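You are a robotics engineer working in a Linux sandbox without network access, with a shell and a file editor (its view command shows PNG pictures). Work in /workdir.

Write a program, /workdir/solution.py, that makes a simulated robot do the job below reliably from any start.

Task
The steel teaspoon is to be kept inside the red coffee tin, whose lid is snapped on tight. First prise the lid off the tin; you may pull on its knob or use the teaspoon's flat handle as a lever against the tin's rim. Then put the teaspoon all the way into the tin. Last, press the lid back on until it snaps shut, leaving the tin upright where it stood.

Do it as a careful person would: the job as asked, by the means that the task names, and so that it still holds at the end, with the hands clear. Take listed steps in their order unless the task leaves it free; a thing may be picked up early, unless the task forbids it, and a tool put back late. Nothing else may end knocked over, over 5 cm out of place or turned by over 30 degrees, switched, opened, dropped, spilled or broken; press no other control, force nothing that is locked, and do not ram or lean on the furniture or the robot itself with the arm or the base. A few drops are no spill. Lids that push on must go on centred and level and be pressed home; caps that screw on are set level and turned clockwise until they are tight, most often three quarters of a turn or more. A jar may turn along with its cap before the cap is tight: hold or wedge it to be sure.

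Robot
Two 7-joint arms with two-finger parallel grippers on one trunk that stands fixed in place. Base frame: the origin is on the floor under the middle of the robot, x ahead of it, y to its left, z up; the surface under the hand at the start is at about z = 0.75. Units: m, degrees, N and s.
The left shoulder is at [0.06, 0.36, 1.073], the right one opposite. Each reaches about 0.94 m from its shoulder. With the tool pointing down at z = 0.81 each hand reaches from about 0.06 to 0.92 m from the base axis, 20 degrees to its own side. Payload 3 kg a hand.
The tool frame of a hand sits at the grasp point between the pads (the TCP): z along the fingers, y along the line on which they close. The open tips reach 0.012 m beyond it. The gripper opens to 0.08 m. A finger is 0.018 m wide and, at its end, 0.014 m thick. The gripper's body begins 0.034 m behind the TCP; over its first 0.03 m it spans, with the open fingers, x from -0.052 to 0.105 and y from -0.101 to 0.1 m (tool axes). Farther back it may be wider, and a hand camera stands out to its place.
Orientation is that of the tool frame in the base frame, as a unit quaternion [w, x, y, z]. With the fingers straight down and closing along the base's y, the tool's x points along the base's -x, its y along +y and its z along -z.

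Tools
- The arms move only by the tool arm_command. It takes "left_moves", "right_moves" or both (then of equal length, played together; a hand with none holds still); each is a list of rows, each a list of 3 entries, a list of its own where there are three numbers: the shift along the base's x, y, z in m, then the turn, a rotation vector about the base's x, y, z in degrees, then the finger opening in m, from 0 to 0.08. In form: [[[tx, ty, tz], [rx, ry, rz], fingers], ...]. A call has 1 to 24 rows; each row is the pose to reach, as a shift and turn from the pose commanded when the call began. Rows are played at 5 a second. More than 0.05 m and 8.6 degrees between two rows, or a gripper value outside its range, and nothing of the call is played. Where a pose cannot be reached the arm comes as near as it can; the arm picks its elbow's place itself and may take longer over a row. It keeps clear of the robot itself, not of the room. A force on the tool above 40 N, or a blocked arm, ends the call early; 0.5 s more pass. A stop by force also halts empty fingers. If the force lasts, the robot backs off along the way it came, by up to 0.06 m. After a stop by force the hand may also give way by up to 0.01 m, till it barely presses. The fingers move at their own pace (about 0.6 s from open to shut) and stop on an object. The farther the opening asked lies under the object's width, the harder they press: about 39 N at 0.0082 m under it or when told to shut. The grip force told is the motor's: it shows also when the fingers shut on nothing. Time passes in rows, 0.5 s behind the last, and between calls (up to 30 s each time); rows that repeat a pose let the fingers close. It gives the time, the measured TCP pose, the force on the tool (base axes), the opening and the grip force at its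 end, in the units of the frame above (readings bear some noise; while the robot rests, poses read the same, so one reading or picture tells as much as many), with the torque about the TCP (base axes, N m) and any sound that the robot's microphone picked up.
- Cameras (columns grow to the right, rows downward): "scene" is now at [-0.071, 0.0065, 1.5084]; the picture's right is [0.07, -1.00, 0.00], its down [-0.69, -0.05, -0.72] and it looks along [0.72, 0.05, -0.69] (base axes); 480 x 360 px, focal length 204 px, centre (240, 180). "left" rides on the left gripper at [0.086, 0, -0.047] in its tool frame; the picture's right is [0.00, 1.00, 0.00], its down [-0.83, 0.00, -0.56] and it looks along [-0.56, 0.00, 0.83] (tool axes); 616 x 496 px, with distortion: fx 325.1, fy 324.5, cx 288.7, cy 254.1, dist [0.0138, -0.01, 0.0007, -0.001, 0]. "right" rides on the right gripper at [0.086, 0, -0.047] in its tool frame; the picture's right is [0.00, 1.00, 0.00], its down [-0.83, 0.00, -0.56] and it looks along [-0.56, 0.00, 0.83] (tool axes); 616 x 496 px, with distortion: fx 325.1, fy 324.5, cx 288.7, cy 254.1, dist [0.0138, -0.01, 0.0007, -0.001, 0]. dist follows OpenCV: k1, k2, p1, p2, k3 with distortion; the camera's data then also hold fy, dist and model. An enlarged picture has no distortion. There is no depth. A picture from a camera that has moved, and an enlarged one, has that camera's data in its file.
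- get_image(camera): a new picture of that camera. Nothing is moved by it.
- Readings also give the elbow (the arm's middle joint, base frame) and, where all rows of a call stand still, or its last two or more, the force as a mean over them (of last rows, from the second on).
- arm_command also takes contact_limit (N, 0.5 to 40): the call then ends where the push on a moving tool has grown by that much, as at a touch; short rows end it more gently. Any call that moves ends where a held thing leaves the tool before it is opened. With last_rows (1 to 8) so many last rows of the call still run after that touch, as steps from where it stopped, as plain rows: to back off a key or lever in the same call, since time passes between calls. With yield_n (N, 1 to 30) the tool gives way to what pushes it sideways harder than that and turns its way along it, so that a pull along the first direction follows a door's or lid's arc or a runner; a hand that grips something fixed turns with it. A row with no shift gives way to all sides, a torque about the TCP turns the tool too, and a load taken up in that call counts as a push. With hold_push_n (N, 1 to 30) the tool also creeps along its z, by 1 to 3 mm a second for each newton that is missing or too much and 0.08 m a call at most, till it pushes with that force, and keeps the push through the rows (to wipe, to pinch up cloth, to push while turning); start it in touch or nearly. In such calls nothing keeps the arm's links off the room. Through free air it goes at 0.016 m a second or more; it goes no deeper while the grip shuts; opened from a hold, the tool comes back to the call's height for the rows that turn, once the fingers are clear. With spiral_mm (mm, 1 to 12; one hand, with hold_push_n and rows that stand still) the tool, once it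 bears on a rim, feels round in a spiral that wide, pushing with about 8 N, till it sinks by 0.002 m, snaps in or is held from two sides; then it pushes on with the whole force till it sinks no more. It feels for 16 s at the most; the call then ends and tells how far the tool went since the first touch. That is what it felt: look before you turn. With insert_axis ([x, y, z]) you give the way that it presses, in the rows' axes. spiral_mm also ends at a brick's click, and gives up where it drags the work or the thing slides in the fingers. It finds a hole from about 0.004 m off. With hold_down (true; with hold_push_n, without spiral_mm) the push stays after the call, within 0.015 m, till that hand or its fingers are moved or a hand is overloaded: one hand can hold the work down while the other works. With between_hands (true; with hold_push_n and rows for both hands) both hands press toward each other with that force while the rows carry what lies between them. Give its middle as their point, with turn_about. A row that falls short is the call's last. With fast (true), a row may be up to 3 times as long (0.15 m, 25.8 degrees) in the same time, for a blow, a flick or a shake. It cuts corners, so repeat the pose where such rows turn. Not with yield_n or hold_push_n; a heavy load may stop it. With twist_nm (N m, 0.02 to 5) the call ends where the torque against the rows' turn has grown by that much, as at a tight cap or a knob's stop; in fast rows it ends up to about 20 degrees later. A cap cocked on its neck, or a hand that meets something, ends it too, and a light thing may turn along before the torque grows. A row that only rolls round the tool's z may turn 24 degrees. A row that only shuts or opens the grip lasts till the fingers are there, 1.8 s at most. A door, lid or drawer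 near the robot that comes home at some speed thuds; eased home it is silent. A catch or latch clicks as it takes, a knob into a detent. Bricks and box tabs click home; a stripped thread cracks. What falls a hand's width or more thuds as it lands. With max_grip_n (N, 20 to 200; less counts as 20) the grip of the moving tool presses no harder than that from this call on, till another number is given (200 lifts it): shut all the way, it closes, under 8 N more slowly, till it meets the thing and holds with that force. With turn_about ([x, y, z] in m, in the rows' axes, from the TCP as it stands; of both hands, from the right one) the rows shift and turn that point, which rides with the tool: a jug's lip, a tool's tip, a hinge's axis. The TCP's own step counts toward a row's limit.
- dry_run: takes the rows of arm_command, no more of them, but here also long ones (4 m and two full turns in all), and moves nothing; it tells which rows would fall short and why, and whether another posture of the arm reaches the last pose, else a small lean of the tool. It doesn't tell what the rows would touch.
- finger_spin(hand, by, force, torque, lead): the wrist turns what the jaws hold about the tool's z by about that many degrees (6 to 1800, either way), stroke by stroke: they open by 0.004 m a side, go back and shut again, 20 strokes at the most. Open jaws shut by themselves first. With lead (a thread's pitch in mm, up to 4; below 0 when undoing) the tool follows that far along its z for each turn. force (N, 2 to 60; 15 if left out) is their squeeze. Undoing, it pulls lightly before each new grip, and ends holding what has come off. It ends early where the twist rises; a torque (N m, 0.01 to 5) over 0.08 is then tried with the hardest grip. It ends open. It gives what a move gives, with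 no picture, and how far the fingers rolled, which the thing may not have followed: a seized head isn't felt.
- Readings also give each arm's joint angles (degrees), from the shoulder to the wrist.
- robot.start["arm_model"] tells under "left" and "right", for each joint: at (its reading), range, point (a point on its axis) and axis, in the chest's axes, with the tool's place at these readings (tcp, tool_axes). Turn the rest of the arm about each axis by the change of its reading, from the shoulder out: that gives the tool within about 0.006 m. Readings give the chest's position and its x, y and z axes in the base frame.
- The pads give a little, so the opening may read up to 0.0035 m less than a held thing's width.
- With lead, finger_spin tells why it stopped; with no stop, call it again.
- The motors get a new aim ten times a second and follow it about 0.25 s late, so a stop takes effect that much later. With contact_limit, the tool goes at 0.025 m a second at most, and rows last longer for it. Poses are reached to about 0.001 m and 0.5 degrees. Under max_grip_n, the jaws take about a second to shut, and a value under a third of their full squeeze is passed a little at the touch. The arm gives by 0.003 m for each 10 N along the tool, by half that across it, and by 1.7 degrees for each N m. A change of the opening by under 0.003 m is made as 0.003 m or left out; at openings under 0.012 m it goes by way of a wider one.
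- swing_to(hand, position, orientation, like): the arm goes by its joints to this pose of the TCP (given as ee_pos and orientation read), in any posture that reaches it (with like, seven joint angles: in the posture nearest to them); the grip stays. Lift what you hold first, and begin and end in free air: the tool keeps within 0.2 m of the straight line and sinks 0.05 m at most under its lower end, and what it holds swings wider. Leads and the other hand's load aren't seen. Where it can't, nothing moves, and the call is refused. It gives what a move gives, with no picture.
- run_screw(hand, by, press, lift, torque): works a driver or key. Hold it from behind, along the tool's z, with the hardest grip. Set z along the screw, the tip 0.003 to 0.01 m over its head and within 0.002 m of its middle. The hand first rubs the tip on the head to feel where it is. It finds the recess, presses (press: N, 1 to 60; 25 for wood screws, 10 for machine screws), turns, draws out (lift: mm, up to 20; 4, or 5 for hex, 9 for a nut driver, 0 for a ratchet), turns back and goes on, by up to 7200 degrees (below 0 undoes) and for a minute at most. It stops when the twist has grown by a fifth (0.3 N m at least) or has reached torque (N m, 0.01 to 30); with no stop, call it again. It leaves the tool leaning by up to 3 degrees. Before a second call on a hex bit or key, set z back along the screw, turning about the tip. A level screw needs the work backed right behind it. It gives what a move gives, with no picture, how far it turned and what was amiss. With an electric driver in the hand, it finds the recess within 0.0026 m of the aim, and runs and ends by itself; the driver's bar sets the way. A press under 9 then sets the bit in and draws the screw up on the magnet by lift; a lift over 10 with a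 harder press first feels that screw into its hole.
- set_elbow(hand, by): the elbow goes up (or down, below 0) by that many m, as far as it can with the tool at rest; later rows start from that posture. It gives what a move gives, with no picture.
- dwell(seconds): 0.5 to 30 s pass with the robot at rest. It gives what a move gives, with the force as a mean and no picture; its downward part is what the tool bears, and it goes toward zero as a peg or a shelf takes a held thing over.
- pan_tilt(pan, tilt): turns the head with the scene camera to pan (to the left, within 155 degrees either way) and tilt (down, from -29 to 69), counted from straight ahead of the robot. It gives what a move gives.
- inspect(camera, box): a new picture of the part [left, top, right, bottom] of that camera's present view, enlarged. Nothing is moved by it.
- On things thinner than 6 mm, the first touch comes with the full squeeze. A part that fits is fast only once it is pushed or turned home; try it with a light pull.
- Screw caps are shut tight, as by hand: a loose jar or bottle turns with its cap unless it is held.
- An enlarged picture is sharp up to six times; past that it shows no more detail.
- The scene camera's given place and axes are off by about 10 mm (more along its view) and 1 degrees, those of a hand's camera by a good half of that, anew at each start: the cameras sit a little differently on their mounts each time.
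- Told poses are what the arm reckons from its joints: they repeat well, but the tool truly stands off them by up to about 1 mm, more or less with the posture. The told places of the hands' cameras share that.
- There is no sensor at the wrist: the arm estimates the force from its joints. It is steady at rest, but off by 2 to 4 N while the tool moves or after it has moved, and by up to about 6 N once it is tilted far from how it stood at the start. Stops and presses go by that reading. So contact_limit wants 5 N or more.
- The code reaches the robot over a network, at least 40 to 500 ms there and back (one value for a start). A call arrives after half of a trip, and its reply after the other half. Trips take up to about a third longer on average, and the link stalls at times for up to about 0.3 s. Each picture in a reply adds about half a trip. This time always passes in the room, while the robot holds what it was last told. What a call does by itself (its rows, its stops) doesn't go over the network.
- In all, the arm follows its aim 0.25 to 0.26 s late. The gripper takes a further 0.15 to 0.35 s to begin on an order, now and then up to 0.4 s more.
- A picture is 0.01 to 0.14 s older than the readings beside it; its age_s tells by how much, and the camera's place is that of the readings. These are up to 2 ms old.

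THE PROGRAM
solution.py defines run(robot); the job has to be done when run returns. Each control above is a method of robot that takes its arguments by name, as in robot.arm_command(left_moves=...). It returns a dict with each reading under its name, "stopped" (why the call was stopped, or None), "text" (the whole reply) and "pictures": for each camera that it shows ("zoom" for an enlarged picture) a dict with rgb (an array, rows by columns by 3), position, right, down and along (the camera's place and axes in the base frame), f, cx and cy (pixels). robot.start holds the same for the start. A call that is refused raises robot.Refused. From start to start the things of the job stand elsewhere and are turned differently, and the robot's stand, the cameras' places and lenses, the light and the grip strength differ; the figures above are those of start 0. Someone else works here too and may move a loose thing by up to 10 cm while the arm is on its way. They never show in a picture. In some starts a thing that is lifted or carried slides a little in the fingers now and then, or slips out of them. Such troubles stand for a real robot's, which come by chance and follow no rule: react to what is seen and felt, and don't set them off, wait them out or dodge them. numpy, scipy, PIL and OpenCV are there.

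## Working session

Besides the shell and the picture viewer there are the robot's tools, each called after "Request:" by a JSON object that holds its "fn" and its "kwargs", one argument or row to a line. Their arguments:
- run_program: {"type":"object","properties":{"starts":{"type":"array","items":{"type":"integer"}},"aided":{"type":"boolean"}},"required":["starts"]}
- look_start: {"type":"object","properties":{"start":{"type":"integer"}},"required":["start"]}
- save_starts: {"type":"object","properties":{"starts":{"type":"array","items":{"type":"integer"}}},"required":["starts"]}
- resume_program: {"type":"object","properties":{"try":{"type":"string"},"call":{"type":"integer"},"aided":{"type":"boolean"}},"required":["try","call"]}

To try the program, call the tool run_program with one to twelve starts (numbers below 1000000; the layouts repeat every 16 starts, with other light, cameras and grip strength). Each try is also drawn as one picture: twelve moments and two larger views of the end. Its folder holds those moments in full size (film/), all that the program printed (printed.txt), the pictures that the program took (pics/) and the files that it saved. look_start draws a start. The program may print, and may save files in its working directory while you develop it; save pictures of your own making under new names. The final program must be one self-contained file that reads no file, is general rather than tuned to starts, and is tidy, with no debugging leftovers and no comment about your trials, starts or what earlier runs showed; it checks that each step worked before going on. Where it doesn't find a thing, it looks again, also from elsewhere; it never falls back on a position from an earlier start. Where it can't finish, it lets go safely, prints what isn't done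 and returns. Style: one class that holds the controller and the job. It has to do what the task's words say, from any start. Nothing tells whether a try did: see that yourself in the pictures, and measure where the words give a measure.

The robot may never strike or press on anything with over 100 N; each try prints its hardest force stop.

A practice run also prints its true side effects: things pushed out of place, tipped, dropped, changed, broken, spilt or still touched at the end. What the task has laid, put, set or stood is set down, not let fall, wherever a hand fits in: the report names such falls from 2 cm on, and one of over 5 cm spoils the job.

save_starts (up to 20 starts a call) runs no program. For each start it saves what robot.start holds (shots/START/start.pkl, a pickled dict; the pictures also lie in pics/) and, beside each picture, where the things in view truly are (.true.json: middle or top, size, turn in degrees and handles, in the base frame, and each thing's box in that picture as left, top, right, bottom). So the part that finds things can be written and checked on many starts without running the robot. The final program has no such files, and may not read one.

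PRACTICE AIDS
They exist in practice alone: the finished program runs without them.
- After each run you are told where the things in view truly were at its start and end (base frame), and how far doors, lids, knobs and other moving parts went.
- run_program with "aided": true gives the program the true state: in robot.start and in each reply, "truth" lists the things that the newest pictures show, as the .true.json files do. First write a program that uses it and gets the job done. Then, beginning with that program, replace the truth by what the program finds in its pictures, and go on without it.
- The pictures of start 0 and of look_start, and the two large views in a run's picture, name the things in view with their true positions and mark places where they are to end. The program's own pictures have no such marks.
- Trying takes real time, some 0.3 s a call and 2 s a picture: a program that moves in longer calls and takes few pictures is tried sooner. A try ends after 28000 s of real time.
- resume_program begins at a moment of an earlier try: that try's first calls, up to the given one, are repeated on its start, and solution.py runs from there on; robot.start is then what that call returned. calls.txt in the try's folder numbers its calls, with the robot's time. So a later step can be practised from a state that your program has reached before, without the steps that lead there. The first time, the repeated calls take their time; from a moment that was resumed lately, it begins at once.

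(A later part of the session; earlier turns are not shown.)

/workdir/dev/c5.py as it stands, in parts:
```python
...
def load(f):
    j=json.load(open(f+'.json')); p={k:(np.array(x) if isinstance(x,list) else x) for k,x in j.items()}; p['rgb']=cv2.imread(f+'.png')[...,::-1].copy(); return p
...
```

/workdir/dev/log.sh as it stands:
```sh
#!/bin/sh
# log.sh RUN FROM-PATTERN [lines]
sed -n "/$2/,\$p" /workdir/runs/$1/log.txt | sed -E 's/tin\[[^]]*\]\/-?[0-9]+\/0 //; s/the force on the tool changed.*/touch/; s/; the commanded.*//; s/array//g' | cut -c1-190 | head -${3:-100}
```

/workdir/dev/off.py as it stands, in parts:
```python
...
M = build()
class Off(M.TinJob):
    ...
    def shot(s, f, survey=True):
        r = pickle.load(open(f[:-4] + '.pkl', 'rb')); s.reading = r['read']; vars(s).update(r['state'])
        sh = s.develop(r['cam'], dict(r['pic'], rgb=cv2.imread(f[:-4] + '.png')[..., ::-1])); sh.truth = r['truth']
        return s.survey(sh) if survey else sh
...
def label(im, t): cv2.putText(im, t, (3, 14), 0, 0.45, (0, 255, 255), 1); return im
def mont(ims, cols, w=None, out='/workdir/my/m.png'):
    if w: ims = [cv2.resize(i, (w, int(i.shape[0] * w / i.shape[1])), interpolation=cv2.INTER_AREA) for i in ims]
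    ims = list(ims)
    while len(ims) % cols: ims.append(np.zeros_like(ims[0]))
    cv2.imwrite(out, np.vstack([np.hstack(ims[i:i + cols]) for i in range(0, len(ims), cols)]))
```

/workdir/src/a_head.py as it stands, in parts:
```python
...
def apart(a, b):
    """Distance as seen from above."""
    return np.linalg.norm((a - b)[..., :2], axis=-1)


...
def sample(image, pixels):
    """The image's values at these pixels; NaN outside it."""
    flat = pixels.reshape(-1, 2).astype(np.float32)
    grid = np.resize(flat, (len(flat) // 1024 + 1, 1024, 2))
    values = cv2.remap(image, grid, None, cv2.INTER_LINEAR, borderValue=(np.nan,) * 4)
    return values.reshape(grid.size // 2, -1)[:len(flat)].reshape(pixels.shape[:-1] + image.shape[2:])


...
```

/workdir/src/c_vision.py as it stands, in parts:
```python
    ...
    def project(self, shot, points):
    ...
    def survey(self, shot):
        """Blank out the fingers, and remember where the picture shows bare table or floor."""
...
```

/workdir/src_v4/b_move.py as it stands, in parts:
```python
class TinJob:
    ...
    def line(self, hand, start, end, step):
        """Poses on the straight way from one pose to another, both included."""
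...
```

Request:
{"fn": "run_program", "kwargs": {
  "starts": [80,81,82,83,84,85,86,87,88,89,90,91],
  "aided": true
}}

```text
start 80: the program ran to its end; ended at 142 s after 88 calls; force stops 0; side effects: none; picture: runs/037_start80/film.png
truly, at the start (base frame, m): red coffee tin middle [0.844, -0.033, 0.817], turned -160.0 degrees; teaspoon middle [0.803, 0.192, 0.757], turned 145.0 degrees; coffee tin lid middle [0.844, -0.033, 0.893], turned -160.0 degrees
truly, at the end (base frame, m): red coffee tin middle [0.844, -0.033, 0.817], turned -160.0 degrees; teaspoon middle [0.847, -0.037, 0.806], turned 39.0 degrees
truly, parts that move: gas knob turns from 0 (shut) to 120 (open) degrees: 0 at the start, 0 to 0 on the way, 0 at the end; igniter button slides from 0 (shut) to 4 (open) mm: -0 at the start, -0 to -0 on the way, -0 at the end
The spoon is in the shut tin.
t=142 calls=88 shots=22 cpu=6

start 81: the program ran to its end; ended at 161 s after 88 calls; force stops 0; side effects: none; picture: runs/037_start81/film.png
truly, at the start (base frame, m): red coffee tin middle [0.849, -0.125, 0.817], turned -160.0 degrees; teaspoon middle [0.579, -0.048, 0.757], turned 84.0 degrees; coffee tin lid middle [0.849, -0.125, 0.893], turned -160.0 degrees
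truly, at the end (base frame, m): red coffee tin middle [0.849, -0.125, 0.817], turned -160.0 degrees; teaspoon middle [0.846, -0.12, 0.807], turned 29.0 degrees
truly, parts that move: gas knob turns from 0 (shut) to 120 (open) degrees: 0 at the start, 0 to 0 on the way, 0 at the end; igniter button slides from 0 (shut) to 4 (open) mm: -0 at the start, -0 to -0 on the way, -0 at the end
The spoon is in the shut tin.
t=161 calls=88 shots=22 cpu=6

start 82: the program ran to its end; ended at 170 s after 106 calls; force stops 0; side effects: none; picture: runs/037_start82/film.png
truly, at the start (base frame, m): red coffee tin middle [0.77, -0.003, 0.817], turned 33.0 degrees; teaspoon middle [0.559, 0.118, 0.757], turned 123.0 degrees; coffee tin lid middle [0.77, -0.003, 0.893], turned 33.0 degrees
truly, at the end (base frame, m): red coffee tin middle [0.77, -0.003, 0.817], turned 33.0 degrees; teaspoon middle [0.767, 0.0, 0.807], turned 42.0 degrees
The spoon is in the shut tin.
t=170 calls=106 shots=26 cpu=8

start 83: the program ran to its end; ended at 149 s after 89 calls; force stops 0; side effects: none; picture: runs/037_start83/film.png
truly, at the start (base frame, m): red coffee tin middle [0.687, -0.034, 0.817], turned 179.0 degrees; teaspoon middle [0.638, 0.092, 0.757], turned -22.0 degrees; coffee tin lid middle [0.687, -0.034, 0.893], turned 179.0 degrees
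truly, at the end (base frame, m): red coffee tin middle [0.687, -0.034, 0.817], turned 179.0 degrees; teaspoon middle [0.688, -0.035, 0.806], turned 48.0 degrees
The spoon is in the shut tin.
t=149 calls=89 shots=22 cpu=6

start 84: the program ran to its end; ended at 149 s after 88 calls; force stops 0; side effects: none; picture: runs/037_start84/film.png
truly, at the start (base frame, m): red coffee tin middle [0.776, -0.119, 0.817], turned 176.0 degrees; teaspoon middle [0.591, 0.087, 0.757], turned 78.0 degrees; coffee tin lid middle [0.776, -0.119, 0.893], turned 176.0 degrees
truly, at the end (base frame, m): red coffee tin middle [0.776, -0.119, 0.817], turned 176.0 degrees; teaspoon middle [0.766, -0.123, 0.816], turned 25.0 degrees; coffee tin lid middle [0.776, -0.119, 0.893], turned -170.0 degrees
truly, parts that move: gas knob turns from 0 (shut) to 120 (open) degrees: 0 at the start, 0 to 0 on the way, 0 at the end; igniter button slides from 0 (shut) to 4 (open) mm: -0 at the start, -0 to -0 on the way, -0 at the end
The spoon is in the shut tin.
t=149 calls=88 shots=22 cpu=6

start 85: the program ran to its end; ended at 284 s after 159 calls; force stops 0; side effects: none; picture: runs/037_start85/film.png
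truly, at the start (base frame, m): red coffee tin middle [0.857, -0.034, 0.817], turned -65.0 degrees; teaspoon middle [0.558, 0.044, 0.757], turned -99.0 degrees; coffee tin lid middle [0.857, -0.034, 0.893], turned -65.0 degrees
truly, at the end (base frame, m): red coffee tin middle [0.857, -0.034, 0.817], turned -65.0 degrees; teaspoon middle [0.858, -0.033, 0.807], turned -1.0 degrees
truly, parts that move: gas knob turns from 0 (shut) to 120 (open) degrees: 0 at the start, 0 to 0 on the way, 0 at the end; igniter button slides from 0 (shut) to 4 (open) mm: -0 at the start, -0 to -0 on the way, -0 at the end
Mishap: the spoon slipped out of the right hand.
Mishap: the spoon slipped out of the left hand.
The spoon is in the shut tin.
t=284 calls=159 shots=40 cpu=12

start 86: the program ran to its end; ended at 190 s after 104 calls; force stops 0; side effects: none; picture: runs/037_start86/film.png
truly, at the start (base frame, m): red coffee tin middle [0.821, -0.022, 0.817], turned 67.0 degrees; teaspoon middle [0.544, 0.136, 0.757], turned 51.0 degrees
truly, at the end (base frame, m): red coffee tin middle [0.821, -0.022, 0.817], turned 67.0 degrees; teaspoon middle [0.815, -0.029, 0.814], turned 37.0 degrees
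truly, parts that move: gas knob turns from 0 (shut) to 120 (open) degrees: 0 at the start, 0 to 0 on the way, 0 at the end; igniter button slides from 0 (shut) to 4 (open) mm: -0 at the start, -0 to -0 on the way, -0 at the end
Mishap: the spoon is not where it was.
The spoon is in the shut tin.
t=190 calls=104 shots=27 cpu=8

start 87: the program ran to its end; ended at 143 s after 88 calls; force stops 0; side effects: none; picture: runs/037_start87/film.png
truly, at the start (base frame, m): red coffee tin middle [0.674, -0.112, 0.817], turned -147.0 degrees; teaspoon middle [0.652, 0.106, 0.757], turned 109.0 degrees; coffee tin lid middle [0.674, -0.112, 0.893], turned -147.0 degrees
truly, at the end (base frame, m): red coffee tin middle [0.674, -0.112, 0.817], turned -147.0 degrees; teaspoon middle [0.677, -0.115, 0.806], turned 38.0 degrees; coffee tin lid middle [0.673, -0.112, 0.892], turned -129.0 degrees
truly, parts that move: igniter button slides from 0 (shut) to 4 (open) mm: -0 at the start, -0 to -0 on the way, -0 at the end
The spoon is in the shut tin.
t=143 calls=88 shots=22 cpu=5

start 88: the program ran to its end; ended at 291 s after 160 calls; force stops 0; side effects: none; picture: runs/037_start88/film.png
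truly, at the start (base frame, m): red coffee tin middle [0.795, -0.126, 0.817], turned 171.0 degrees; teaspoon middle [0.759, 0.201, 0.757], turned -53.0 degrees; coffee tin lid middle [0.795, -0.126, 0.893], turned 171.0 degrees
truly, at the end (base frame, m): red coffee tin middle [0.795, -0.126, 0.817], turned 171.0 degrees; teaspoon middle [0.795, -0.125, 0.806], turned -7.0 degrees
truly, parts that move: gas knob turns from 0 (shut) to 120 (open) degrees: 0 at the start, 0 to 0 on the way, 0 at the end; igniter button slides from 0 (shut) to 4 (open) mm: -0 at the start, -0 to -0 on the way, -0 at the end
Mishap: the spoon slipped out of the left hand.
Mishap: the spoon slipped out of the left hand.
Mishap: the spoon is not where it was.
The spoon is in the shut tin.
t=291 calls=160 shots=40 cpu=12

start 89: the program ran to its end; ended at 167 s after 89 calls; force stops 0; side effects: none; picture: runs/037_start89/film.png
truly, at the start (base frame, m): red coffee tin middle [0.84, -0.155, 0.817], turned -179.0 degrees; teaspoon middle [0.625, 0.001, 0.757], turned -134.0 degrees; mug middle [0.85, 0.3, 0.797], turned -160.0 degrees; coffee tin lid middle [0.84, -0.155, 0.893], turned -179.0 degrees
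truly, at the end (base frame, m): red coffee tin middle [0.84, -0.155, 0.817], turned -179.0 degrees; teaspoon middle [0.831, -0.157, 0.814], turned 25.0 degrees
truly, parts that move: gas knob turns from 0 (shut) to 120 (open) degrees: 0 at the start, 0 to 0 on the way, 0 at the end; igniter button slides from 0 (shut) to 4 (open) mm: -0 at the start, -0 to -0 on the way, -0 at the end
The spoon is in the shut tin.
t=167 calls=89 shots=22 cpu=6

start 90: the program ran to its end; ended at 150 s after 89 calls; force stops 0; side effects: none; picture: runs/037_start90/film.png
truly, at the start (base frame, m): red coffee tin middle [0.819, -0.147, 0.817], turned 33.0 degrees; teaspoon middle [0.56, 0.041, 0.757], turned -43.0 degrees
truly, at the end (base frame, m): red coffee tin middle [0.819, -0.147, 0.817], turned 33.0 degrees; teaspoon middle [0.809, -0.151, 0.816], turned 12.0 degrees
truly, parts that move: gas knob turns from 0 (shut) to 120 (open) degrees: 0 at the start, 0 to 0 on the way, 0 at the end; igniter button slides from 0 (shut) to 4 (open) mm: -0 at the start, -0 to -0 on the way, -0 at the end
The spoon is in the shut tin.
t=150 calls=89 shots=22 cpu=6

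start 91: the program ran to its end; ended at 139 s after 88 calls; force stops 0; side effects: none; picture: runs/037_start91/film.png
truly, at the start (base frame, m): red coffee tin middle [0.697, -0.052, 0.817], turned -151.0 degrees; teaspoon middle [0.508, 0.042, 0.757], turned 123.0 degrees; coffee tin lid middle [0.697, -0.052, 0.893], turned -151.0 degrees; mug middle [0.8, 0.35, 0.797], turned -160.0 degrees
truly, at the end (base frame, m): red coffee tin middle [0.697, -0.052, 0.817], turned -151.0 degrees; teaspoon middle [0.688, -0.056, 0.815], turned 37.0 degrees; coffee tin lid middle [0.697, -0.052, 0.893], turned -136.0 degrees
truly, parts that move: gas knob turns from 0 (shut) to 120 (open) degrees: 0 at the start, 0 to 0 on the way, 0 at the end; igniter button slides from 0 (shut) to 4 (open) mm: -0 at the start, -0 to -0 on the way, -0 at the end
The spoon is in the shut tin.
t=139 calls=88 shots=22 cpu=6
```

```bash
cd /workdir; cat dev/mont.py; for s in 80 81 82 85 86 88 89 90; do ls runs/037_start$s/s*.png | tail -1; done > /tmp/l.txt; python3 dev/mont.py my/m.png 4 400 $(cat /tmp/l.txt); for s in 80 81 82 85 86 88 89 90; do grep -h "shot" runs/037_start$s/log.txt | tail -1 | cut -c1-200; grep -h "heard" runs/037_start$s/log.txt | tr -s ' ' | tr '\n' ';'; echo; done
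```

```text
import sys, cv2, numpy as np
out=sys.argv[1]; cols=int(sys.argv[2]); w=int(sys.argv[3]); fs=sys.argv[4:]
ims=[]
for f in fs:
    im=cv2.imread(f); h=int(w*0.805)
    s=min(w/im.shape[1],h/im.shape[0]); im=cv2.resize(im,None,fx=s,fy=s,interpolation=cv2.INTER_AREA if s<1 else cv2.INTER_CUBIC)
    c=np.zeros((h,w,3),np.uint8); c[:im.shape[0],:im.shape[1]]=im[:h,:w]
    p=f.split('/'); cv2.putText(c,(p[-3] if len(p)>2 else '')+' '+p[-1][:-4],(4,14),0,0.45,(0,255,255),1); ims.append(c)
while len(ims)%cols: ims.append(np.zeros_like(ims[0]))
cv2.imwrite(out,np.vstack([np.hstack(ims[i:i+cols]) for i in range(0,len(ims),cols)]))
        . shot 22 right #87 [ 0.6875 -0.0986  1.0892] tin[0.844, -0.033, 0.817]/-160/0 oon[0.847, -0.037, 0.806]/39/51 lid[0.845, -0.033, 0.892]/-148/0
 . #12 heard: pop; . #79 heard: snap;
        . shot 22 right #87 [ 0.7128 -0.1648  1.0903] tin[0.849, -0.125, 0.817]/-160/0 oon[0.846, -0.12, 0.807]/29/54 lid[0.85, -0.125, 0.892]/-147/0
 . #12 heard: pop; . #78 heard: snap;
        . shot 26 right #105 [ 0.6675 -0.0527  1.0907] tin[0.77, -0.003, 0.817]/33/0 oon[0.767, 0.0, 0.807]/42/51 lid[0.77, -0.003, 0.893]/45/0
 . #12 heard: pop; . #96 heard: snap | stopped in row 9 (right hand): the force on the tool changed by as much as was asked; the commanded pose now lies on the row's line, as ;
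        . shot 40 right #158 [ 0.6894 -0.1023  1.0893] tin[0.857, -0.034, 0.817]/-65/0 oon[0.858, -0.033, 0.807]/-1/50 lid[0.857, -0.034, 0.893]/-52/0
 . #13 heard: pop; . #149 heard: snap | stopped in row 10 (right hand): the force on the tool changed by as much as was asked; the commanded pose now lies on the row's line, as;
        . shot 27 right #103 [ 0.6806 -0.0843  1.0892] tin[0.821, -0.022, 0.817]/67/0 oon[0.815, -0.029, 0.814]/37/81 lid[0.821, -0.022, 0.893]/78/0
 . #12 heard: pop; . #94 heard: snap | stopped in row 9 (right hand): the force on the tool changed by as much as was asked; the commanded pose now lies on the row's line, as ;
        . shot 40 right #159 [ 0.7084 -0.1524  1.0898] tin[0.795, -0.126, 0.817]/171/0 oon[0.795, -0.125, 0.806]/-7/52 lid[0.795, -0.126, 0.893]/-174/0
 . #12 heard: pop; . #150 heard: snap;
        . shot 22 right #88 [ 0.7173 -0.1849  1.091 ] tin[0.84, -0.155, 0.817]/-179/0 oon[0.831, -0.157, 0.814]/25/82 lid[0.84, -0.155, 0.893]/-164/0
 . #12 heard: pop; . #79 heard: snap | stopped in row 9 (right hand): the force on the tool changed by as much as was asked; the commanded pose now lies on the row's line, as ;
        . shot 22 right #88 [ 0.7146 -0.1758  1.0892] tin[0.819, -0.147, 0.817]/33/0 oon[0.809, -0.151, 0.816]/12/90 lid[0.819, -0.146, 0.892]/47/0
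 . #12 heard: pop; . #80 heard: snap;
```

View /workdir/my/m.png

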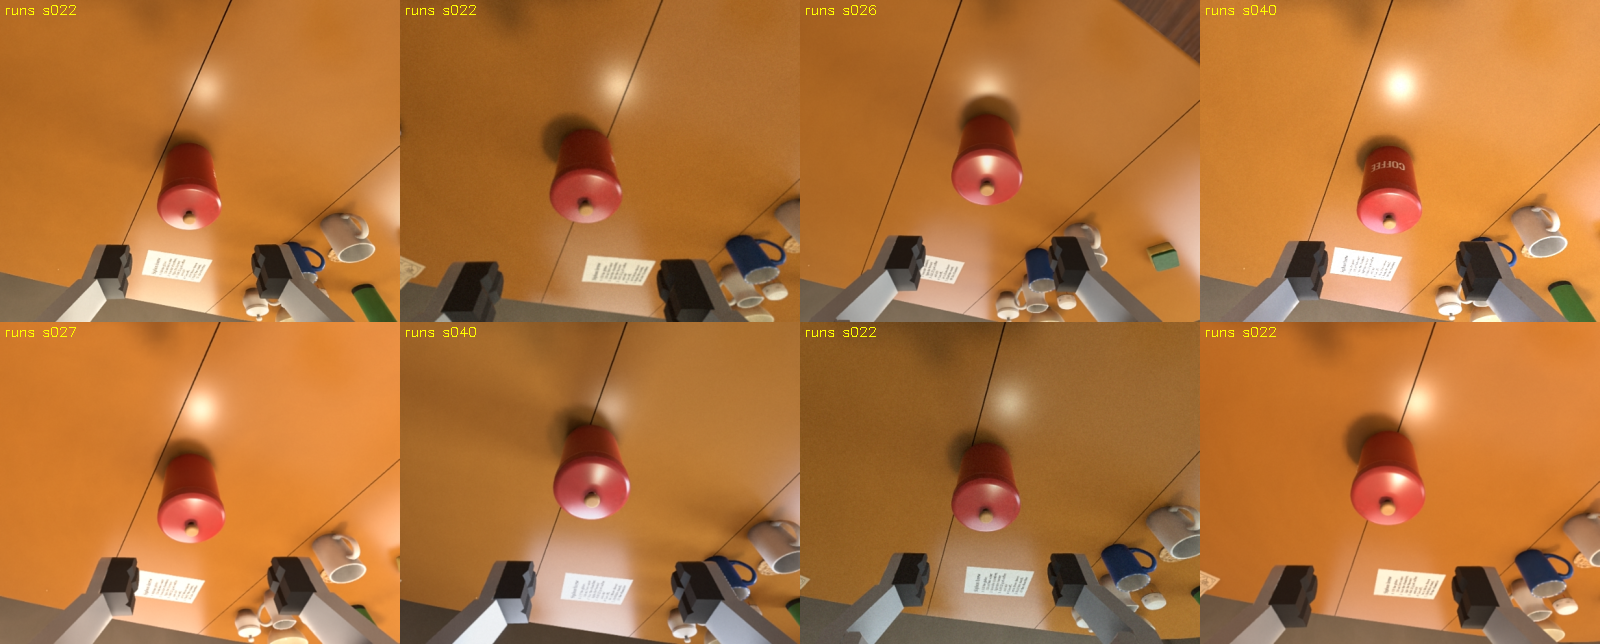

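Request:
{"fn": "run_program", "kwargs": {
  "starts": [92,93,94,95,96,97,98,99,100,101,102,103],
  "aided": true
}}

```text
start 92: the program ran to its end; ended at 170 s after 89 calls; force stops 0; side effects: none; picture: runs/038_start92/film.png
truly, at the start (base frame, m): red coffee tin middle [0.634, -0.173, 0.817], turned 24.0 degrees; teaspoon middle [0.559, 0.148, 0.757], turned -34.0 degrees; coffee tin lid middle [0.634, -0.173, 0.893], turned 24.0 degrees
truly, at the end (base frame, m): red coffee tin middle [0.634, -0.173, 0.817], turned 24.0 degrees; teaspoon middle [0.634, -0.174, 0.804], turned 21.0 degrees; coffee tin lid middle [0.634, -0.173, 0.893], turned 14.0 degrees
truly, parts that move: gas knob turns from 0 (shut) to 120 (open) degrees: 0 at the start, 0 to 0 on the way, 0 at the end; igniter button slides from 0 (shut) to 4 (open) mm: -0 at the start, -0 to -0 on the way, -0 at the end
The spoon is in the shut tin.
t=169 calls=89 shots=22 cpu=6

start 93: the program ran to its end; ended at 228 s after 122 calls; force stops 0; side effects: none; picture: runs/038_start93/film.png
truly, at the start (base frame, m): red coffee tin middle [0.755, -0.028, 0.817], turned 74.0 degrees; teaspoon middle [0.633, 0.073, 0.757], turned -91.0 degrees; mug middle [0.8, 0.35, 0.797], turned -160.0 degrees; coffee tin lid middle [0.755, -0.028, 0.893], turned 74.0 degrees
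truly, at the end (base frame, m): red coffee tin middle [0.755, -0.028, 0.817], turned 74.0 degrees; teaspoon middle [0.757, -0.03, 0.806], turned 40.0 degrees
truly, parts that move: gas knob turns from 0 (shut) to 120 (open) degrees: 0 at the start, 0 to 0 on the way, 0 at the end; igniter button slides from 0 (shut) to 4 (open) mm: -0 at the start, -0 to -0 on the way, -0 at the end
Mishap: the left hand did not get the spoon.
The spoon is in the shut tin.
t=228 calls=122 shots=30 cpu=10

start 94: the program ran to its end; ended at 182 s after 111 calls; force stops 0; side effects: none; picture: runs/038_start94/film.png
truly, at the start (base frame, m): red coffee tin middle [0.758, -0.005, 0.817], turned 66.0 degrees; teaspoon middle [0.698, 0.17, 0.757], turned 142.0 degrees; coffee tin lid middle [0.758, -0.005, 0.893], turned 66.0 degrees
truly, at the end (base frame, m): red coffee tin middle [0.758, -0.005, 0.817], turned 66.0 degrees; teaspoon middle [0.757, -0.005, 0.808], turned 48.0 degrees
truly, parts that move: gas knob turns from 0 (shut) to 120 (open) degrees: 0 at the start, 0 to 0 on the way, 0 at the end
Mishap: the spoon slipped out of the left hand.
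The spoon is in the shut tin.
t=182 calls=111 shots=28 cpu=8

start 95: the program ran to its end; ended at 140 s after 85 calls; force stops 0; side effects: none; picture: runs/038_start95/film.png
truly, at the start (base frame, m): red coffee tin middle [0.639, -0.115, 0.817], turned 154.0 degrees; teaspoon middle [0.513, 0.065, 0.757], turned 96.0 degrees; coffee tin lid middle [0.639, -0.115, 0.893], turned 154.0 degrees
truly, at the end (base frame, m): red coffee tin middle [0.638, -0.115, 0.817], turned 154.0 degrees; teaspoon middle [0.629, -0.119, 0.815], turned 30.0 degrees; coffee tin lid middle [0.638, -0.115, 0.893], turned 173.0 degrees
truly, parts that move: gas knob turns from 0 (shut) to 120 (open) degrees: 0 at the start, 0 to 0 on the way, 0 at the end; igniter button slides from 0 (shut) to 4 (open) mm: -0 at the start, -0 to -0 on the way, -0 at the end
The spoon is in the shut tin.
t=140 calls=85 shots=22 cpu=6

start 96: the program ran to its end; ended at 155 s after 88 calls; force stops 0; side effects: none; picture: runs/038_start96/film.png
truly, at the start (base frame, m): red coffee tin middle [0.844, -0.033, 0.817], turned -160.0 degrees; teaspoon middle [0.803, 0.192, 0.757], turned 145.0 degrees; coffee tin lid middle [0.844, -0.033, 0.893], turned -160.0 degrees
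truly, at the end (base frame, m): red coffee tin middle [0.844, -0.033, 0.817], turned -160.0 degrees; teaspoon middle [0.846, -0.035, 0.806], turned 42.0 degrees
truly, parts that move: gas knob turns from 0 (shut) to 120 (open) degrees: 0 at the start, 0 to 0 on the way, 0 at the end; igniter button slides from 0 (shut) to 4 (open) mm: -0 at the start, -0 to -0 on the way, -0 at the end
The spoon is in the shut tin.
t=155 calls=88 shots=22 cpu=6

start 97: the program ran to its end; ended at 170 s after 88 calls; force stops 0; side effects: none; picture: runs/038_start97/film.png
truly, at the start (base frame, m): red coffee tin middle [0.849, -0.125, 0.817], turned -160.0 degrees; teaspoon middle [0.579, -0.048, 0.757], turned 84.0 degrees; coffee tin lid middle [0.849, -0.125, 0.893], turned -160.0 degrees
truly, at the end (base frame, m): red coffee tin middle [0.849, -0.125, 0.817], turned -160.0 degrees; teaspoon middle [0.85, -0.125, 0.806], turned 42.0 degrees
truly, parts that move: gas knob turns from 0 (shut) to 120 (open) degrees: 0 at the start, 0 to 0 on the way, 0 at the end; igniter button slides from 0 (shut) to 4 (open) mm: -0 at the start, -0 to -0 on the way, -0 at the end
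The spoon is in the shut tin.
t=170 calls=88 shots=22 cpu=6

start 98: the program ran to its end; ended at 212 s after 104 calls; force stops 0; side effects: none; picture: runs/038_start98/film.png
truly, at the start (base frame, m): red coffee tin middle [0.77, -0.003, 0.817], turned 33.0 degrees; teaspoon middle [0.559, 0.118, 0.757], turned 122.0 degrees; coffee tin lid middle [0.77, -0.003, 0.893], turned 33.0 degrees
truly, at the end (base frame, m): red coffee tin middle [0.77, -0.003, 0.817], turned 33.0 degrees; teaspoon middle [0.771, -0.004, 0.806], turned 57.0 degrees
truly, parts that move: gas knob turns from 0 (shut) to 120 (open) degrees: 0 at the start, 0 to 0 on the way, 0 at the end
Mishap: the spoon is not where it was.
The spoon is in the shut tin.
t=212 calls=104 shots=27 cpu=8

start 99: the program ran to its end; ended at 153 s after 89 calls; force stops 0; side effects: none; picture: runs/038_start99/film.png
truly, at the start (base frame, m): red coffee tin middle [0.687, -0.034, 0.817], turned 179.0 degrees; teaspoon middle [0.638, 0.092, 0.757], turned -22.0 degrees; coffee tin lid middle [0.687, -0.034, 0.893], turned 179.0 degrees
truly, at the end (base frame, m): red coffee tin middle [0.687, -0.034, 0.817], turned 179.0 degrees; teaspoon middle [0.681, -0.042, 0.814], turned 46.0 degrees; coffee tin lid middle [0.686, -0.034, 0.892], turned -167.0 degrees
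The spoon is in the shut tin.
t=153 calls=89 shots=22 cpu=6

start 100: the program ran to its end; ended at 789 s after 352 calls; force stops 1, the hardest at 40 N; side effects: none; picture: runs/038_start100/film.png
truly, at the start (base frame, m): red coffee tin middle [0.776, -0.119, 0.817], turned 176.0 degrees; teaspoon middle [0.591, 0.087, 0.757], turned 78.0 degrees; coffee tin lid middle [0.776, -0.119, 0.893], turned 176.0 degrees
truly, at the end (base frame, m): red coffee tin middle [0.776, -0.119, 0.817], turned 176.0 degrees; teaspoon middle [0.468, 0.03, 0.733], turned -10.0 degrees; coffee tin lid middle [0.659, -0.32, 0.772], turned 176.0 degrees
truly, parts that move: gas knob turns from 0 (shut) to 120 (open) degrees: 0 at the start, 0 to 0 on the way, 0 at the end
Mishap: the spoon is not where it was.
Mishap: the spoon slipped out of the left hand.
Mishap: the left hand did not get the spoon.
Mishap: the left hand did not get the spoon.
Mishap: the spoon is not where it was.
Mishap: the spoon is not where it was.
Mishap: the left hand did not get the spoon.
Mishap: the right hand did not get the spoon.
Mishap: the left hand did not get the spoon.
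Mishap: the spoon is not where it was.
Not done: the spoon is not in the tin, and the lid is off.
t=789 calls=352 shots=108 cpu=40

start 101: the program ran to its end; ended at 239 s after 116 calls; force stops 0; side effects: none; picture: runs/038_start101/film.png
truly, at the start (base frame, m): red coffee tin middle [0.857, -0.034, 0.817], turned -65.0 degrees; teaspoon middle [0.558, 0.044, 0.757], turned -100.0 degrees; coffee tin lid middle [0.857, -0.034, 0.893], turned -65.0 degrees
truly, at the end (base frame, m): red coffee tin middle [0.857, -0.034, 0.817], turned -65.0 degrees; teaspoon middle [0.849, -0.041, 0.815], turned 38.0 degrees
truly, parts that move: gas knob turns from 0 (shut) to 120 (open) degrees: 0 at the start, 0 to 0 on the way, 0 at the end; igniter button slides from 0 (shut) to 4 (open) mm: -0 at the start, -0 to -0 on the way, -0 at the end
Mishap: the spoon slipped out of the left hand.
The spoon is in the shut tin.
t=239 calls=116 shots=29 cpu=9

start 102: the program ran to its end; ended at 156 s after 87 calls; force stops 0; side effects: none; picture: runs/038_start102/film.png
truly, at the start (base frame, m): red coffee tin middle [0.821, -0.022, 0.817], turned 67.0 degrees; teaspoon middle [0.544, 0.136, 0.757], turned 51.0 degrees
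truly, at the end (base frame, m): red coffee tin middle [0.821, -0.022, 0.817], turned 67.0 degrees; teaspoon middle [0.822, -0.025, 0.806], turned 39.0 degrees
truly, parts that move: gas knob turns from 0 (shut) to 120 (open) degrees: 0 at the start, 0 to 0 on the way, 0 at the end; igniter button slides from 0 (shut) to 4 (open) mm: -0 at the start, -0 to -0 on the way, -0 at the end
The spoon is in the shut tin.
t=156 calls=87 shots=22 cpu=6

start 103: the program ran to its end; ended at 143 s after 88 calls; force stops 0; side effects: none; picture: runs/038_start103/film.png
truly, at the start (base frame, m): red coffee tin middle [0.674, -0.112, 0.817], turned -147.0 degrees; teaspoon middle [0.652, 0.106, 0.757], turned 109.0 degrees; coffee tin lid middle [0.674, -0.112, 0.893], turned -147.0 degrees
truly, at the end (base frame, m): red coffee tin middle [0.674, -0.112, 0.817], turned -147.0 degrees; teaspoon middle [0.672, -0.11, 0.806], turned 37.0 degrees; coffee tin lid middle [0.675, -0.112, 0.892], turned -130.0 degrees
The spoon is in the shut tin.
t=143 calls=88 shots=22 cpu=6
```

```bash
cd /workdir; dev/log.sh 038_start100 take_spoon 130 | sed -E 's/ lid\[[^]]*\]\/-?[0-9]+\/[0-9]+//' | grep -v -E "tin still|\. lid|search t|open_tin|in tin|withdraw|stow_spoon| right #"
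```

```text
   take_spoon t=35 #19
           . shot 10 left #23 [0.5362 0.111  1.0903] oon[0.591, 0.087, 0.757]/78/0
           . spoon 0.7216 [ 0.588   0.0768 77.5     1.    ]
           . shot 11 left #25 [0.693  0.1125 1.0901] oon[0.591, 0.087, 0.757]/78/0
           . spoon 1.0 [ 0.5908  0.0857 77.5     1.    ]
      approach t=45 #25 spoon
           . shot 12 left #28 [0.5909 0.0848 0.8389] oon[0.591, 0.087, 0.757]/78/0
           . spoon 0.9855 [ 0.5932  0.085  78.      1.    ]
           . shot 13 left #31 [0.5935 0.085  0.7638] oon[0.533, 0.158, 0.757]/90/18
           . still 1.0
           . !!! the spoon is not where it was ('left', ([0.5932, 0.0854, 0.8377]), 0.03) ('right', ([ 0.4801, -0.3596,  1.1233]), 0.0396)
   take_spoon t=72 #38
           . shot 16 left #41 [0.5398 0.1124 1.0891] oon[0.533, 0.158, 0.757]/90/18
           . spoon 0.8939 [ 0.5335  0.155  88.      1.    ]
      approach t=78 #41 spoon
           . shot 17 left #44 [0.5316 0.0982 0.8379] oon[0.533, 0.158, 0.757]/90/18
           . spoon 0.7993 [ 0.5356  0.1455 86.5     1.    ]
           . shot 18 left #47 [0.5318 0.0884 0.7638] oon[0.533, 0.158, 0.757]/90/18
           . still 0.3333
      grip t=89 #47 left spoon 0.0006 0.019999999999999997
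        . width 0.0015
      set_down t=94 #49 left
           . #52 stopped in row 6 (left hand): touch
           . shot 19 left #57 [0.5667 0.1247 1.089 ] oon[0.616, 0.112, 0.757]/84/13
           . spoon 0.5099 [   0.6156    0.114  -100.        1.    ]
           . shot 20 left #59 [0.6933 0.1117 1.0913] oon[0.616, 0.112, 0.757]/84/13
           . spoon 0.9818 [ 0.6159  0.11   85.      1.    ]
      approach t=115 #59 spoon
           . shot 21 left #62 [0.6154 0.1099 0.839 ] oon[0.616, 0.112, 0.757]/84/13
           . spoon 0.9711 [ 0.6165  0.109  86.      1.    ]
           . shot 22 left #65 [0.6157 0.1092 0.7634] oon[0.616, 0.112, 0.757]/84/13
           . still 0.0333
      grip t=126 #65 left spoon 0.0006 0.0203
        . width 0.0052
   pass_spoon t=131 #67
        . pass [0.58 0.1  0.85]
        . #68 stopped in row 9 (left hand): the held thing left the tool
        . !!! the spoon slipped out of the left hand ('left', ([0.5801, 0.1006, 0.8497]), 0.0) ('right', ([ 0.4807, -0.3605,  1.1225]), 0.0396)
     . unwind left [-132.7, 33.0, 139.8, 135.2, -21.6, 72.5, 18.5]
     . unwound left [-0.3, -24.2, 0.3, 135.7, 0.1, 68.7, -0.1]
   take_spoon t=161 #79
           . shot 26 left #83 [0.5271 0.1193 1.0902] oon[0.476, 0.033, 0.746]/-28/22
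           . spoon 0.9395 [  0.4761   0.0359 -33.5      1.    ]
      approach t=173 #83 spoon
           . shot 27 left #86 [0.4282 0.0684 0.838 ] oon[0.476, 0.033, 0.746]/-28/22
           . spoon 0.6072 [  0.4699   0.0401 141.5      1.    ]
           . still 0.0
           . shot 28 left #89 [0.429  0.0682 0.7633] oon[0.476, 0.033, 0.746]/-28/22
           . still 0.0
      grip t=184 #89 left spoon 0.0006 0.03
           . !!! the left hand did not get the spoon ('left', ([0.429 , 0.0682, 0.7632]), 0.04) ('right', ([ 0.4803, -0.3606,  1.1226]), 0.0396)
        . width 0.04
   take_spoon t=213 #101
           . shot 32 left #105 [0.4282 0.0742 1.0899] oon[0.476, 0.033, 0.746]/-28/22
           . spoon 0.97 [  0.4725   0.0348 -32.       1.    ]
      approach t=225 #105 spoon
           . shot 33 left #109 [0.473  0.0347 0.8379] oon[0.476, 0.033, 0.746]/-28/22
           . spoon 0.5398 [  0.4713   0.0351 -29.5      1.    ]
           . still 0.0333
           . shot 34 left #112 [0.4727 0.0354 0.7628] oon[0.476, 0.033, 0.746]/-28/22
           . still 0.2
      grip t=239 #112 left spoon 0.0006 0.0252
           . #113 stopped in row 1 (left hand): the force on the tool passed its limit at 40 N (the readings are from after the stop)
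           . !!! the left hand did not get the spoon ('left', ([0.4722, 0.0354, 0.7647]), 0.0352) ('right', ([ 0.4801, -0.3604,  1.1231]), 0.0396)
        . width 0.0352
   take_spoon t=271 #125
           . unwind right [-65.5, -44.7, 52.3, 133.9, 34.7, 79.5, -29.9]
           . unwound right [-0.1, -24.4, 0.0, 136.1, 0.0, 68.3, -0.1]
           . shot 38 left #130 [0.4255 0.0715 1.0901] oon[0.469, 0.03, 0.734]/-9/40
           . spoon 0.7117 [  0.4538   0.037  -17.5      1.    ]
           . shot 39 left #132 [0.6928 0.112  1.0906] oon[0.469, 0.03, 0.734]/-9/40
           . spoon 0.4762 [   1.1016    0.4459 -171.5       1.    ]
           . shot 40 left #134 [0.4501 0.1034 1.0883] oon[0.469, 0.03, 0.734]/-9/40
           . spoon 0.6453 [  0.4548   0.039  -21.5      1.    ]
           . spoon 0.3459 [   0.9031    0.5035 -126.5       1.    ]
           . spoon 0.3712 [ 0.4578  0.0194 14.      1.    ]
           . shot 43 left #142 [0.7402 0.3505 1.0892] oon[0.469, 0.03, 0.734]/-9/40
           . spoon 0.302 [   1.1076    0.3939 -165.        1.    ]
           . shot 44 left #144 [0.44   0.3516 1.091 ] oon[0.469, 0.03, 0.734]/-9/40
           . spoon 0.7959 [  0.463    0.0423 -34.5      1.    ]
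```

```bash
cd /workdir; dev/log.sh 038_start93 take_spoon 40 | sed -E 's/ lid\[[^]]*\]\/-?[0-9]+\/[0-9]+//' | grep -v -E "tin still|\. lid|search t|open_tin|in tin|withdraw|stow_spoon| right #"
```

```text
   take_spoon t=30 #19
           . shot 10 left #23 [0.5766 0.0954 1.0896] oon[0.633, 0.073, 0.757]/-91/0
           . spoon 0.9993 [  0.631    0.0705 -91.5      1.    ]
      approach t=37 #23 spoon
           . shot 11 left #26 [0.6303 0.0703 0.8457] oon[0.633, 0.073, 0.757]/-91/0
           . spoon 0.968 [  0.6346   0.075  -90.       1.    ]
           . shot 12 left #29 [0.6331 0.0755 0.7705] oon[0.633, 0.073, 0.757]/-91/0
           . still 0.0
      grip t=49 #29 left spoon 0.0006 0.025099999999999997
           . !!! the left hand did not get the spoon ('left', ([0.6328, 0.0754, 0.7712]), 0.0351) ('right', ([ 0.4807, -0.3593,  1.1225]), 0.0396)
        . width 0.0351
   take_spoon t=64 #37
           . shot 15 left #40 [0.5812 0.1012 1.0908] oon[0.645, 0.071, 0.757]/-98/13
           . spoon 0.9724 [  0.6434   0.0687 -98.       1.    ]
      approach t=68 #40 spoon
           . shot 16 left #43 [0.6478 0.0989 0.8384] oon[0.645, 0.071, 0.757]/-98/13
           . spoon 0.9364 [  0.647    0.0735 -97.       1.    ]
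           . shot 17 left #46 [0.6506 0.103  0.764 ] oon[0.645, 0.071, 0.757]/-98/13
           . still 0.0
      grip t=79 #46 left spoon 0.0006 0.019999999999999997
        . width 0.0066
      set_down t=83 #48 left
           . #51 stopped in row 6 (left hand): touch
           . shot 18 left #56 [0.5269 0.1268 1.0903] oon[0.58, 0.097, 0.757]/-99/13
           . spoon 0.9587 [  0.5785   0.095  -98.5      1.    ]
      approach t=100 #56 spoon
           . shot 19 left #59 [0.5784 0.0951 0.8391] oon[0.58, 0.097, 0.757]/-99/13
           . spoon 0.953 [  0.5823   0.0974 -98.       1.    ]
```

```bash
cd /workdir; python3 dev/mont.py my/m.png 3 520 runs/038_start100/s0{10,17,26,27,28,34}.png
```

```text
(no output)
```

View /workdir/my/m.png

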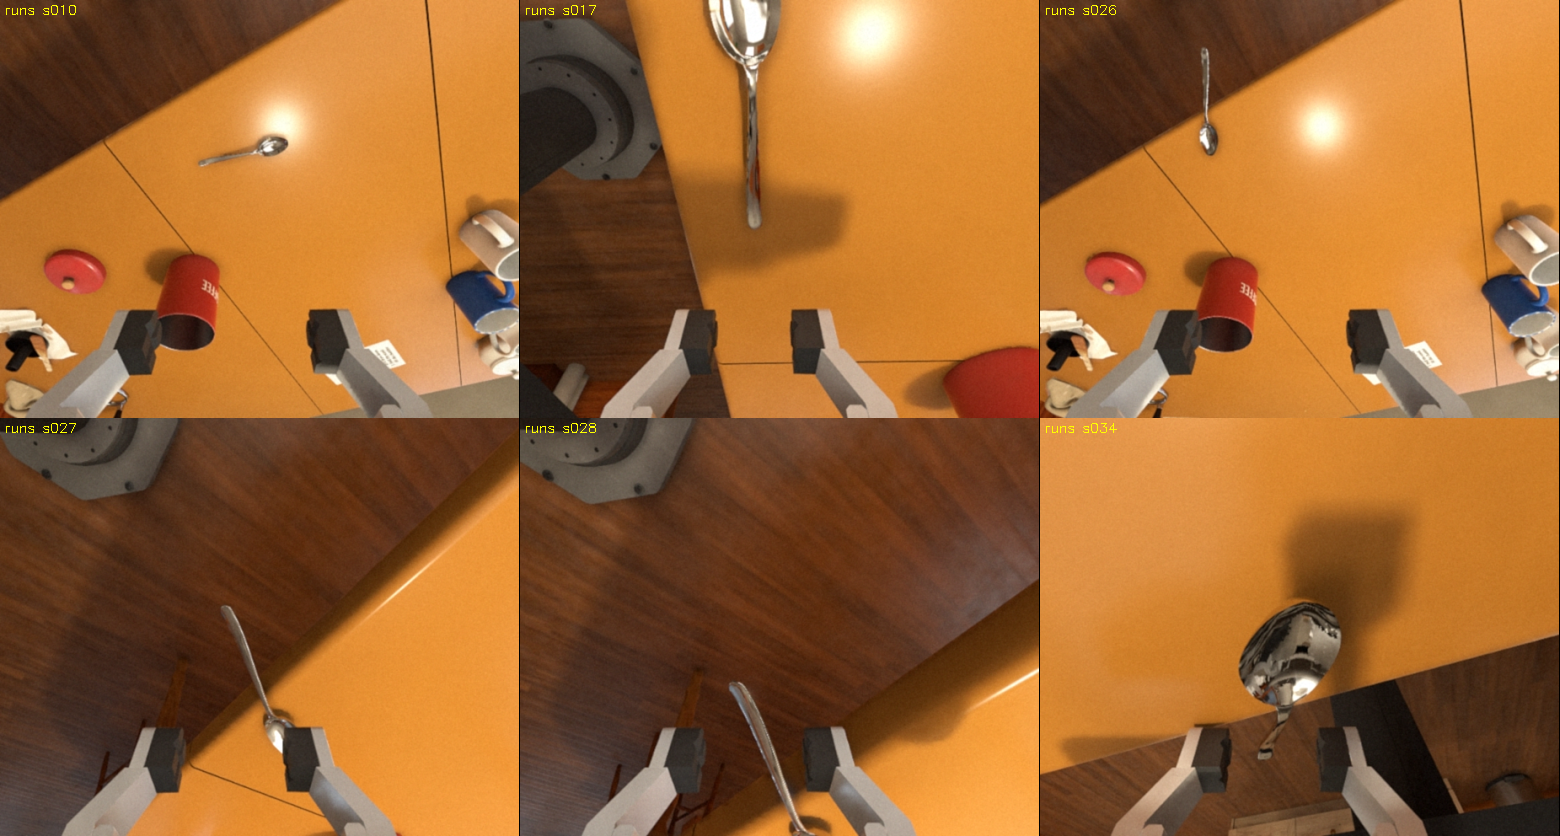

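```bash
cd /workdir; cat dev/off.py; cat > dev/t23.py <<'E'
import sys,glob,pickle,cv2,numpy as np
sys.path.insert(0,'/workdir/dev')
from off import *
E
sed -n 1,40p dev/t20.py
```

```text
"offline helpers"
import sys, pickle, json, glob, time, re
import numpy as np, cv2
np.set_printoptions(precision=4, suppress=True, linewidth=170)
from scipy.spatial.transform import Rotation as Rot
def build():
    src = ''.join(open(f).read() for f in sorted(glob.glob('/workdir/src/*.py')))
    import types; m = types.ModuleType('sol'); exec(compile(src, 'sol', 'exec'), m.__dict__); return m
M = build()
class Off(M.TinJob):
    def __init__(s):
        class R: start = pickle.load(open('/workdir/shots/0/start.pkl', 'rb'))
        super().__init__(R); s.table_colour = {}
    def note(s, *a): s.noted = a
    def develop(s, h, pic):
        sh = super().develop(h, pic); sh.rgb = pic['rgb']; return sh
    def shot(s, f, survey=True):
        r = pickle.load(open(f[:-4] + '.pkl', 'rb')); s.reading = r['read']; vars(s).update(r['state'])
        sh = s.develop(r['cam'], dict(r['pic'], rgb=cv2.imread(f[:-4] + '.png')[..., ::-1])); sh.truth = r['truth']
        return s.survey(sh) if survey else sh
    def replay(s, run, upto):
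        s.views = []
        for n in range(1, upto + 1):
            mount = pickle.load(open(f'{run}/s{upto:03d}.pkl', 'rb'))['state']['mount']
            sh = s.shot(f'{run}/s{n:03d}.png', False); s.mount = mount; s.survey(sh)
        return sh
    def rec(s, f):
        r = pickle.load(open(f, 'rb')); s.reading = r['read']; sh = s.develop(r['cam'], r['pic']); sh.truth = r['truth']; return sh
    def start(s, n, h):
        S = pickle.load(open(f'/workdir/shots/{n}/start.pkl', 'rb')); s.reading = S; sh = s.develop(h, S['pictures'][h])
        sh.truth = {o['name']: o for o in json.load(open(f'/workdir/shots/{n}/pics/000_scene.true.json'))['things']}; return sh
def before(pattern, word):
    "shots whose log entry is followed by a note beginning with word"
    out = []
    for log in sorted(glob.glob(f'/workdir/runs/{pattern}/log.txt')):
        n = None
        for l in open(log):
            m = re.search(r'\. shot (\d+)', l)
            if m: n = int(m[1])
            elif re.search(r'\. ' + word, l) and n: out.append(log[:-7] + f's{n:03d}.png'); n = None
    return out
def bgr(sh): return sh.rgb[..., ::-1].clip(0, 255).astype(np.uint8).copy()
def dots(im, uv, col=(0, 255, 0)):
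    for u in uv.reshape(-1, 2):
        if np.abs(u).max() < 3000: cv2.circle(im, (int(round(u[0])), int(round(u[1]))), 1, col, -1)
def label(im, t): cv2.putText(im, t, (3, 14), 0, 0.45, (0, 255, 255), 1); return im
def mont(ims, cols, w=None, out='/workdir/my/m.png'):
    if w: ims = [cv2.resize(i, (w, int(i.shape[0] * w / i.shape[1])), interpolation=cv2.INTER_AREA) for i in ims]
    ims = list(ims)
    while len(ims) % cols: ims.append(np.zeros_like(ims[0]))
    cv2.imwrite(out, np.vstack([np.hstack(ims[i:i + cols]) for i in range(0, len(ims), cols)]))
from off import *
J = Off(); good = []; bad = []
fs = sum((before(p, 'spoon') for p in sys.argv[2:]), [])[::int(sys.argv[1])]
for f in fs:
    try: sh = J.shot(f)
    except Exception as e: continue
    T = sh.truth['teaspoon']; t = np.array(T['centre'])
    J.spoon = None; J.noted = None
    r = J.spot_spoon(sh); _, sc, s = J.noted
    if s is None: continue
    err = np.hypot(*(s[:2] - t[:2])); dy = abs(M.wrap(s[2] - T['yaw']))
    ratio = M.apart(np.r_[s[:2], 0], sh.position) / (sh.position[2] - .75)
    row = (round(sc, 2), f.split('/')[-2][1:] + f[-8:-4], round(err * 1000), round(dy), 'z%.2f' % sh.tool[0][2], 'ratio %.1f' % ratio, s[:2].round(3), 'tin %s' % (J.tin is not None and M.apart(t, J.tin).round(3)))
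    (good if err < 0.013 and dy < 10 else bad).append(row)
print(len(good), 'good; lowest'); [print(*r) for r in sorted(good, key=lambda r: r[0])[:14]]
print(len(bad), 'bad; highest'); [print(*r) for r in sorted(bad, key=lambda r: -r[0])[:14]]
```

```bash
cd /workdir/dev; cat > t23.py <<'E'
from off import *
J=Off(); ims=[]
xs=np.arange(1.1,0.3,-0.0025); ys=np.arange(0.5,-0.5,-0.0025)
G=np.stack(np.broadcast_arrays(xs[:,None],ys[None,:],0.75),-1)
for s in range(80,96):
    d=glob.glob(f'/workdir/runs/03[78]_start{s}')[0]
    J.table_colour={}
    mount=pickle.load(open(f'{d}/s010.pkl','rb'))['state']['mount']
    out=np.zeros(G.shape,np.float32); wt=np.zeros(G.shape[:2])+1e9
    for n in (1,2,3,4,5,10):
        sh=J.shot(f'{d}/s{n:03d}.png',False); J.mount=mount; J.survey(sh)
        px=J.project(sh,G); c=M.sample(sh.rgb.astype(np.float32),px); ok=np.isfinite(M.sample(sh.red,px))
        w=M.apart(G,sh.position)/(sh.position[2]-.75)
        m=ok&(w<wt); out[m]=c[m]; wt[m]=w[m]
    im=out[...,::-1].astype(np.uint8).copy()
    P=lambda x,y:(int((0.5-y)/0.0025),int((1.1-x)/0.0025))
    for x in (0.4,0.5,0.6,0.7,0.8,0.9): cv2.line(im,P(x,0.5),P(x,-0.5),(255,255,255),1) if x in (0.4,0.5) else cv2.circle(im,P(x,0),1,(255,255,255),-1)
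    cv2.circle(im,P(.58,.1),4,(0,255,0),1)
    t=sh.truth['red coffee tin']['centre']; cv2.circle(im,P(*t[:2]),21,(255,0,0),1)
    ims.append(label(im,str(s%16)))
mont(ims,4)
E
python3 t23.py
```

```text
(no output)
```

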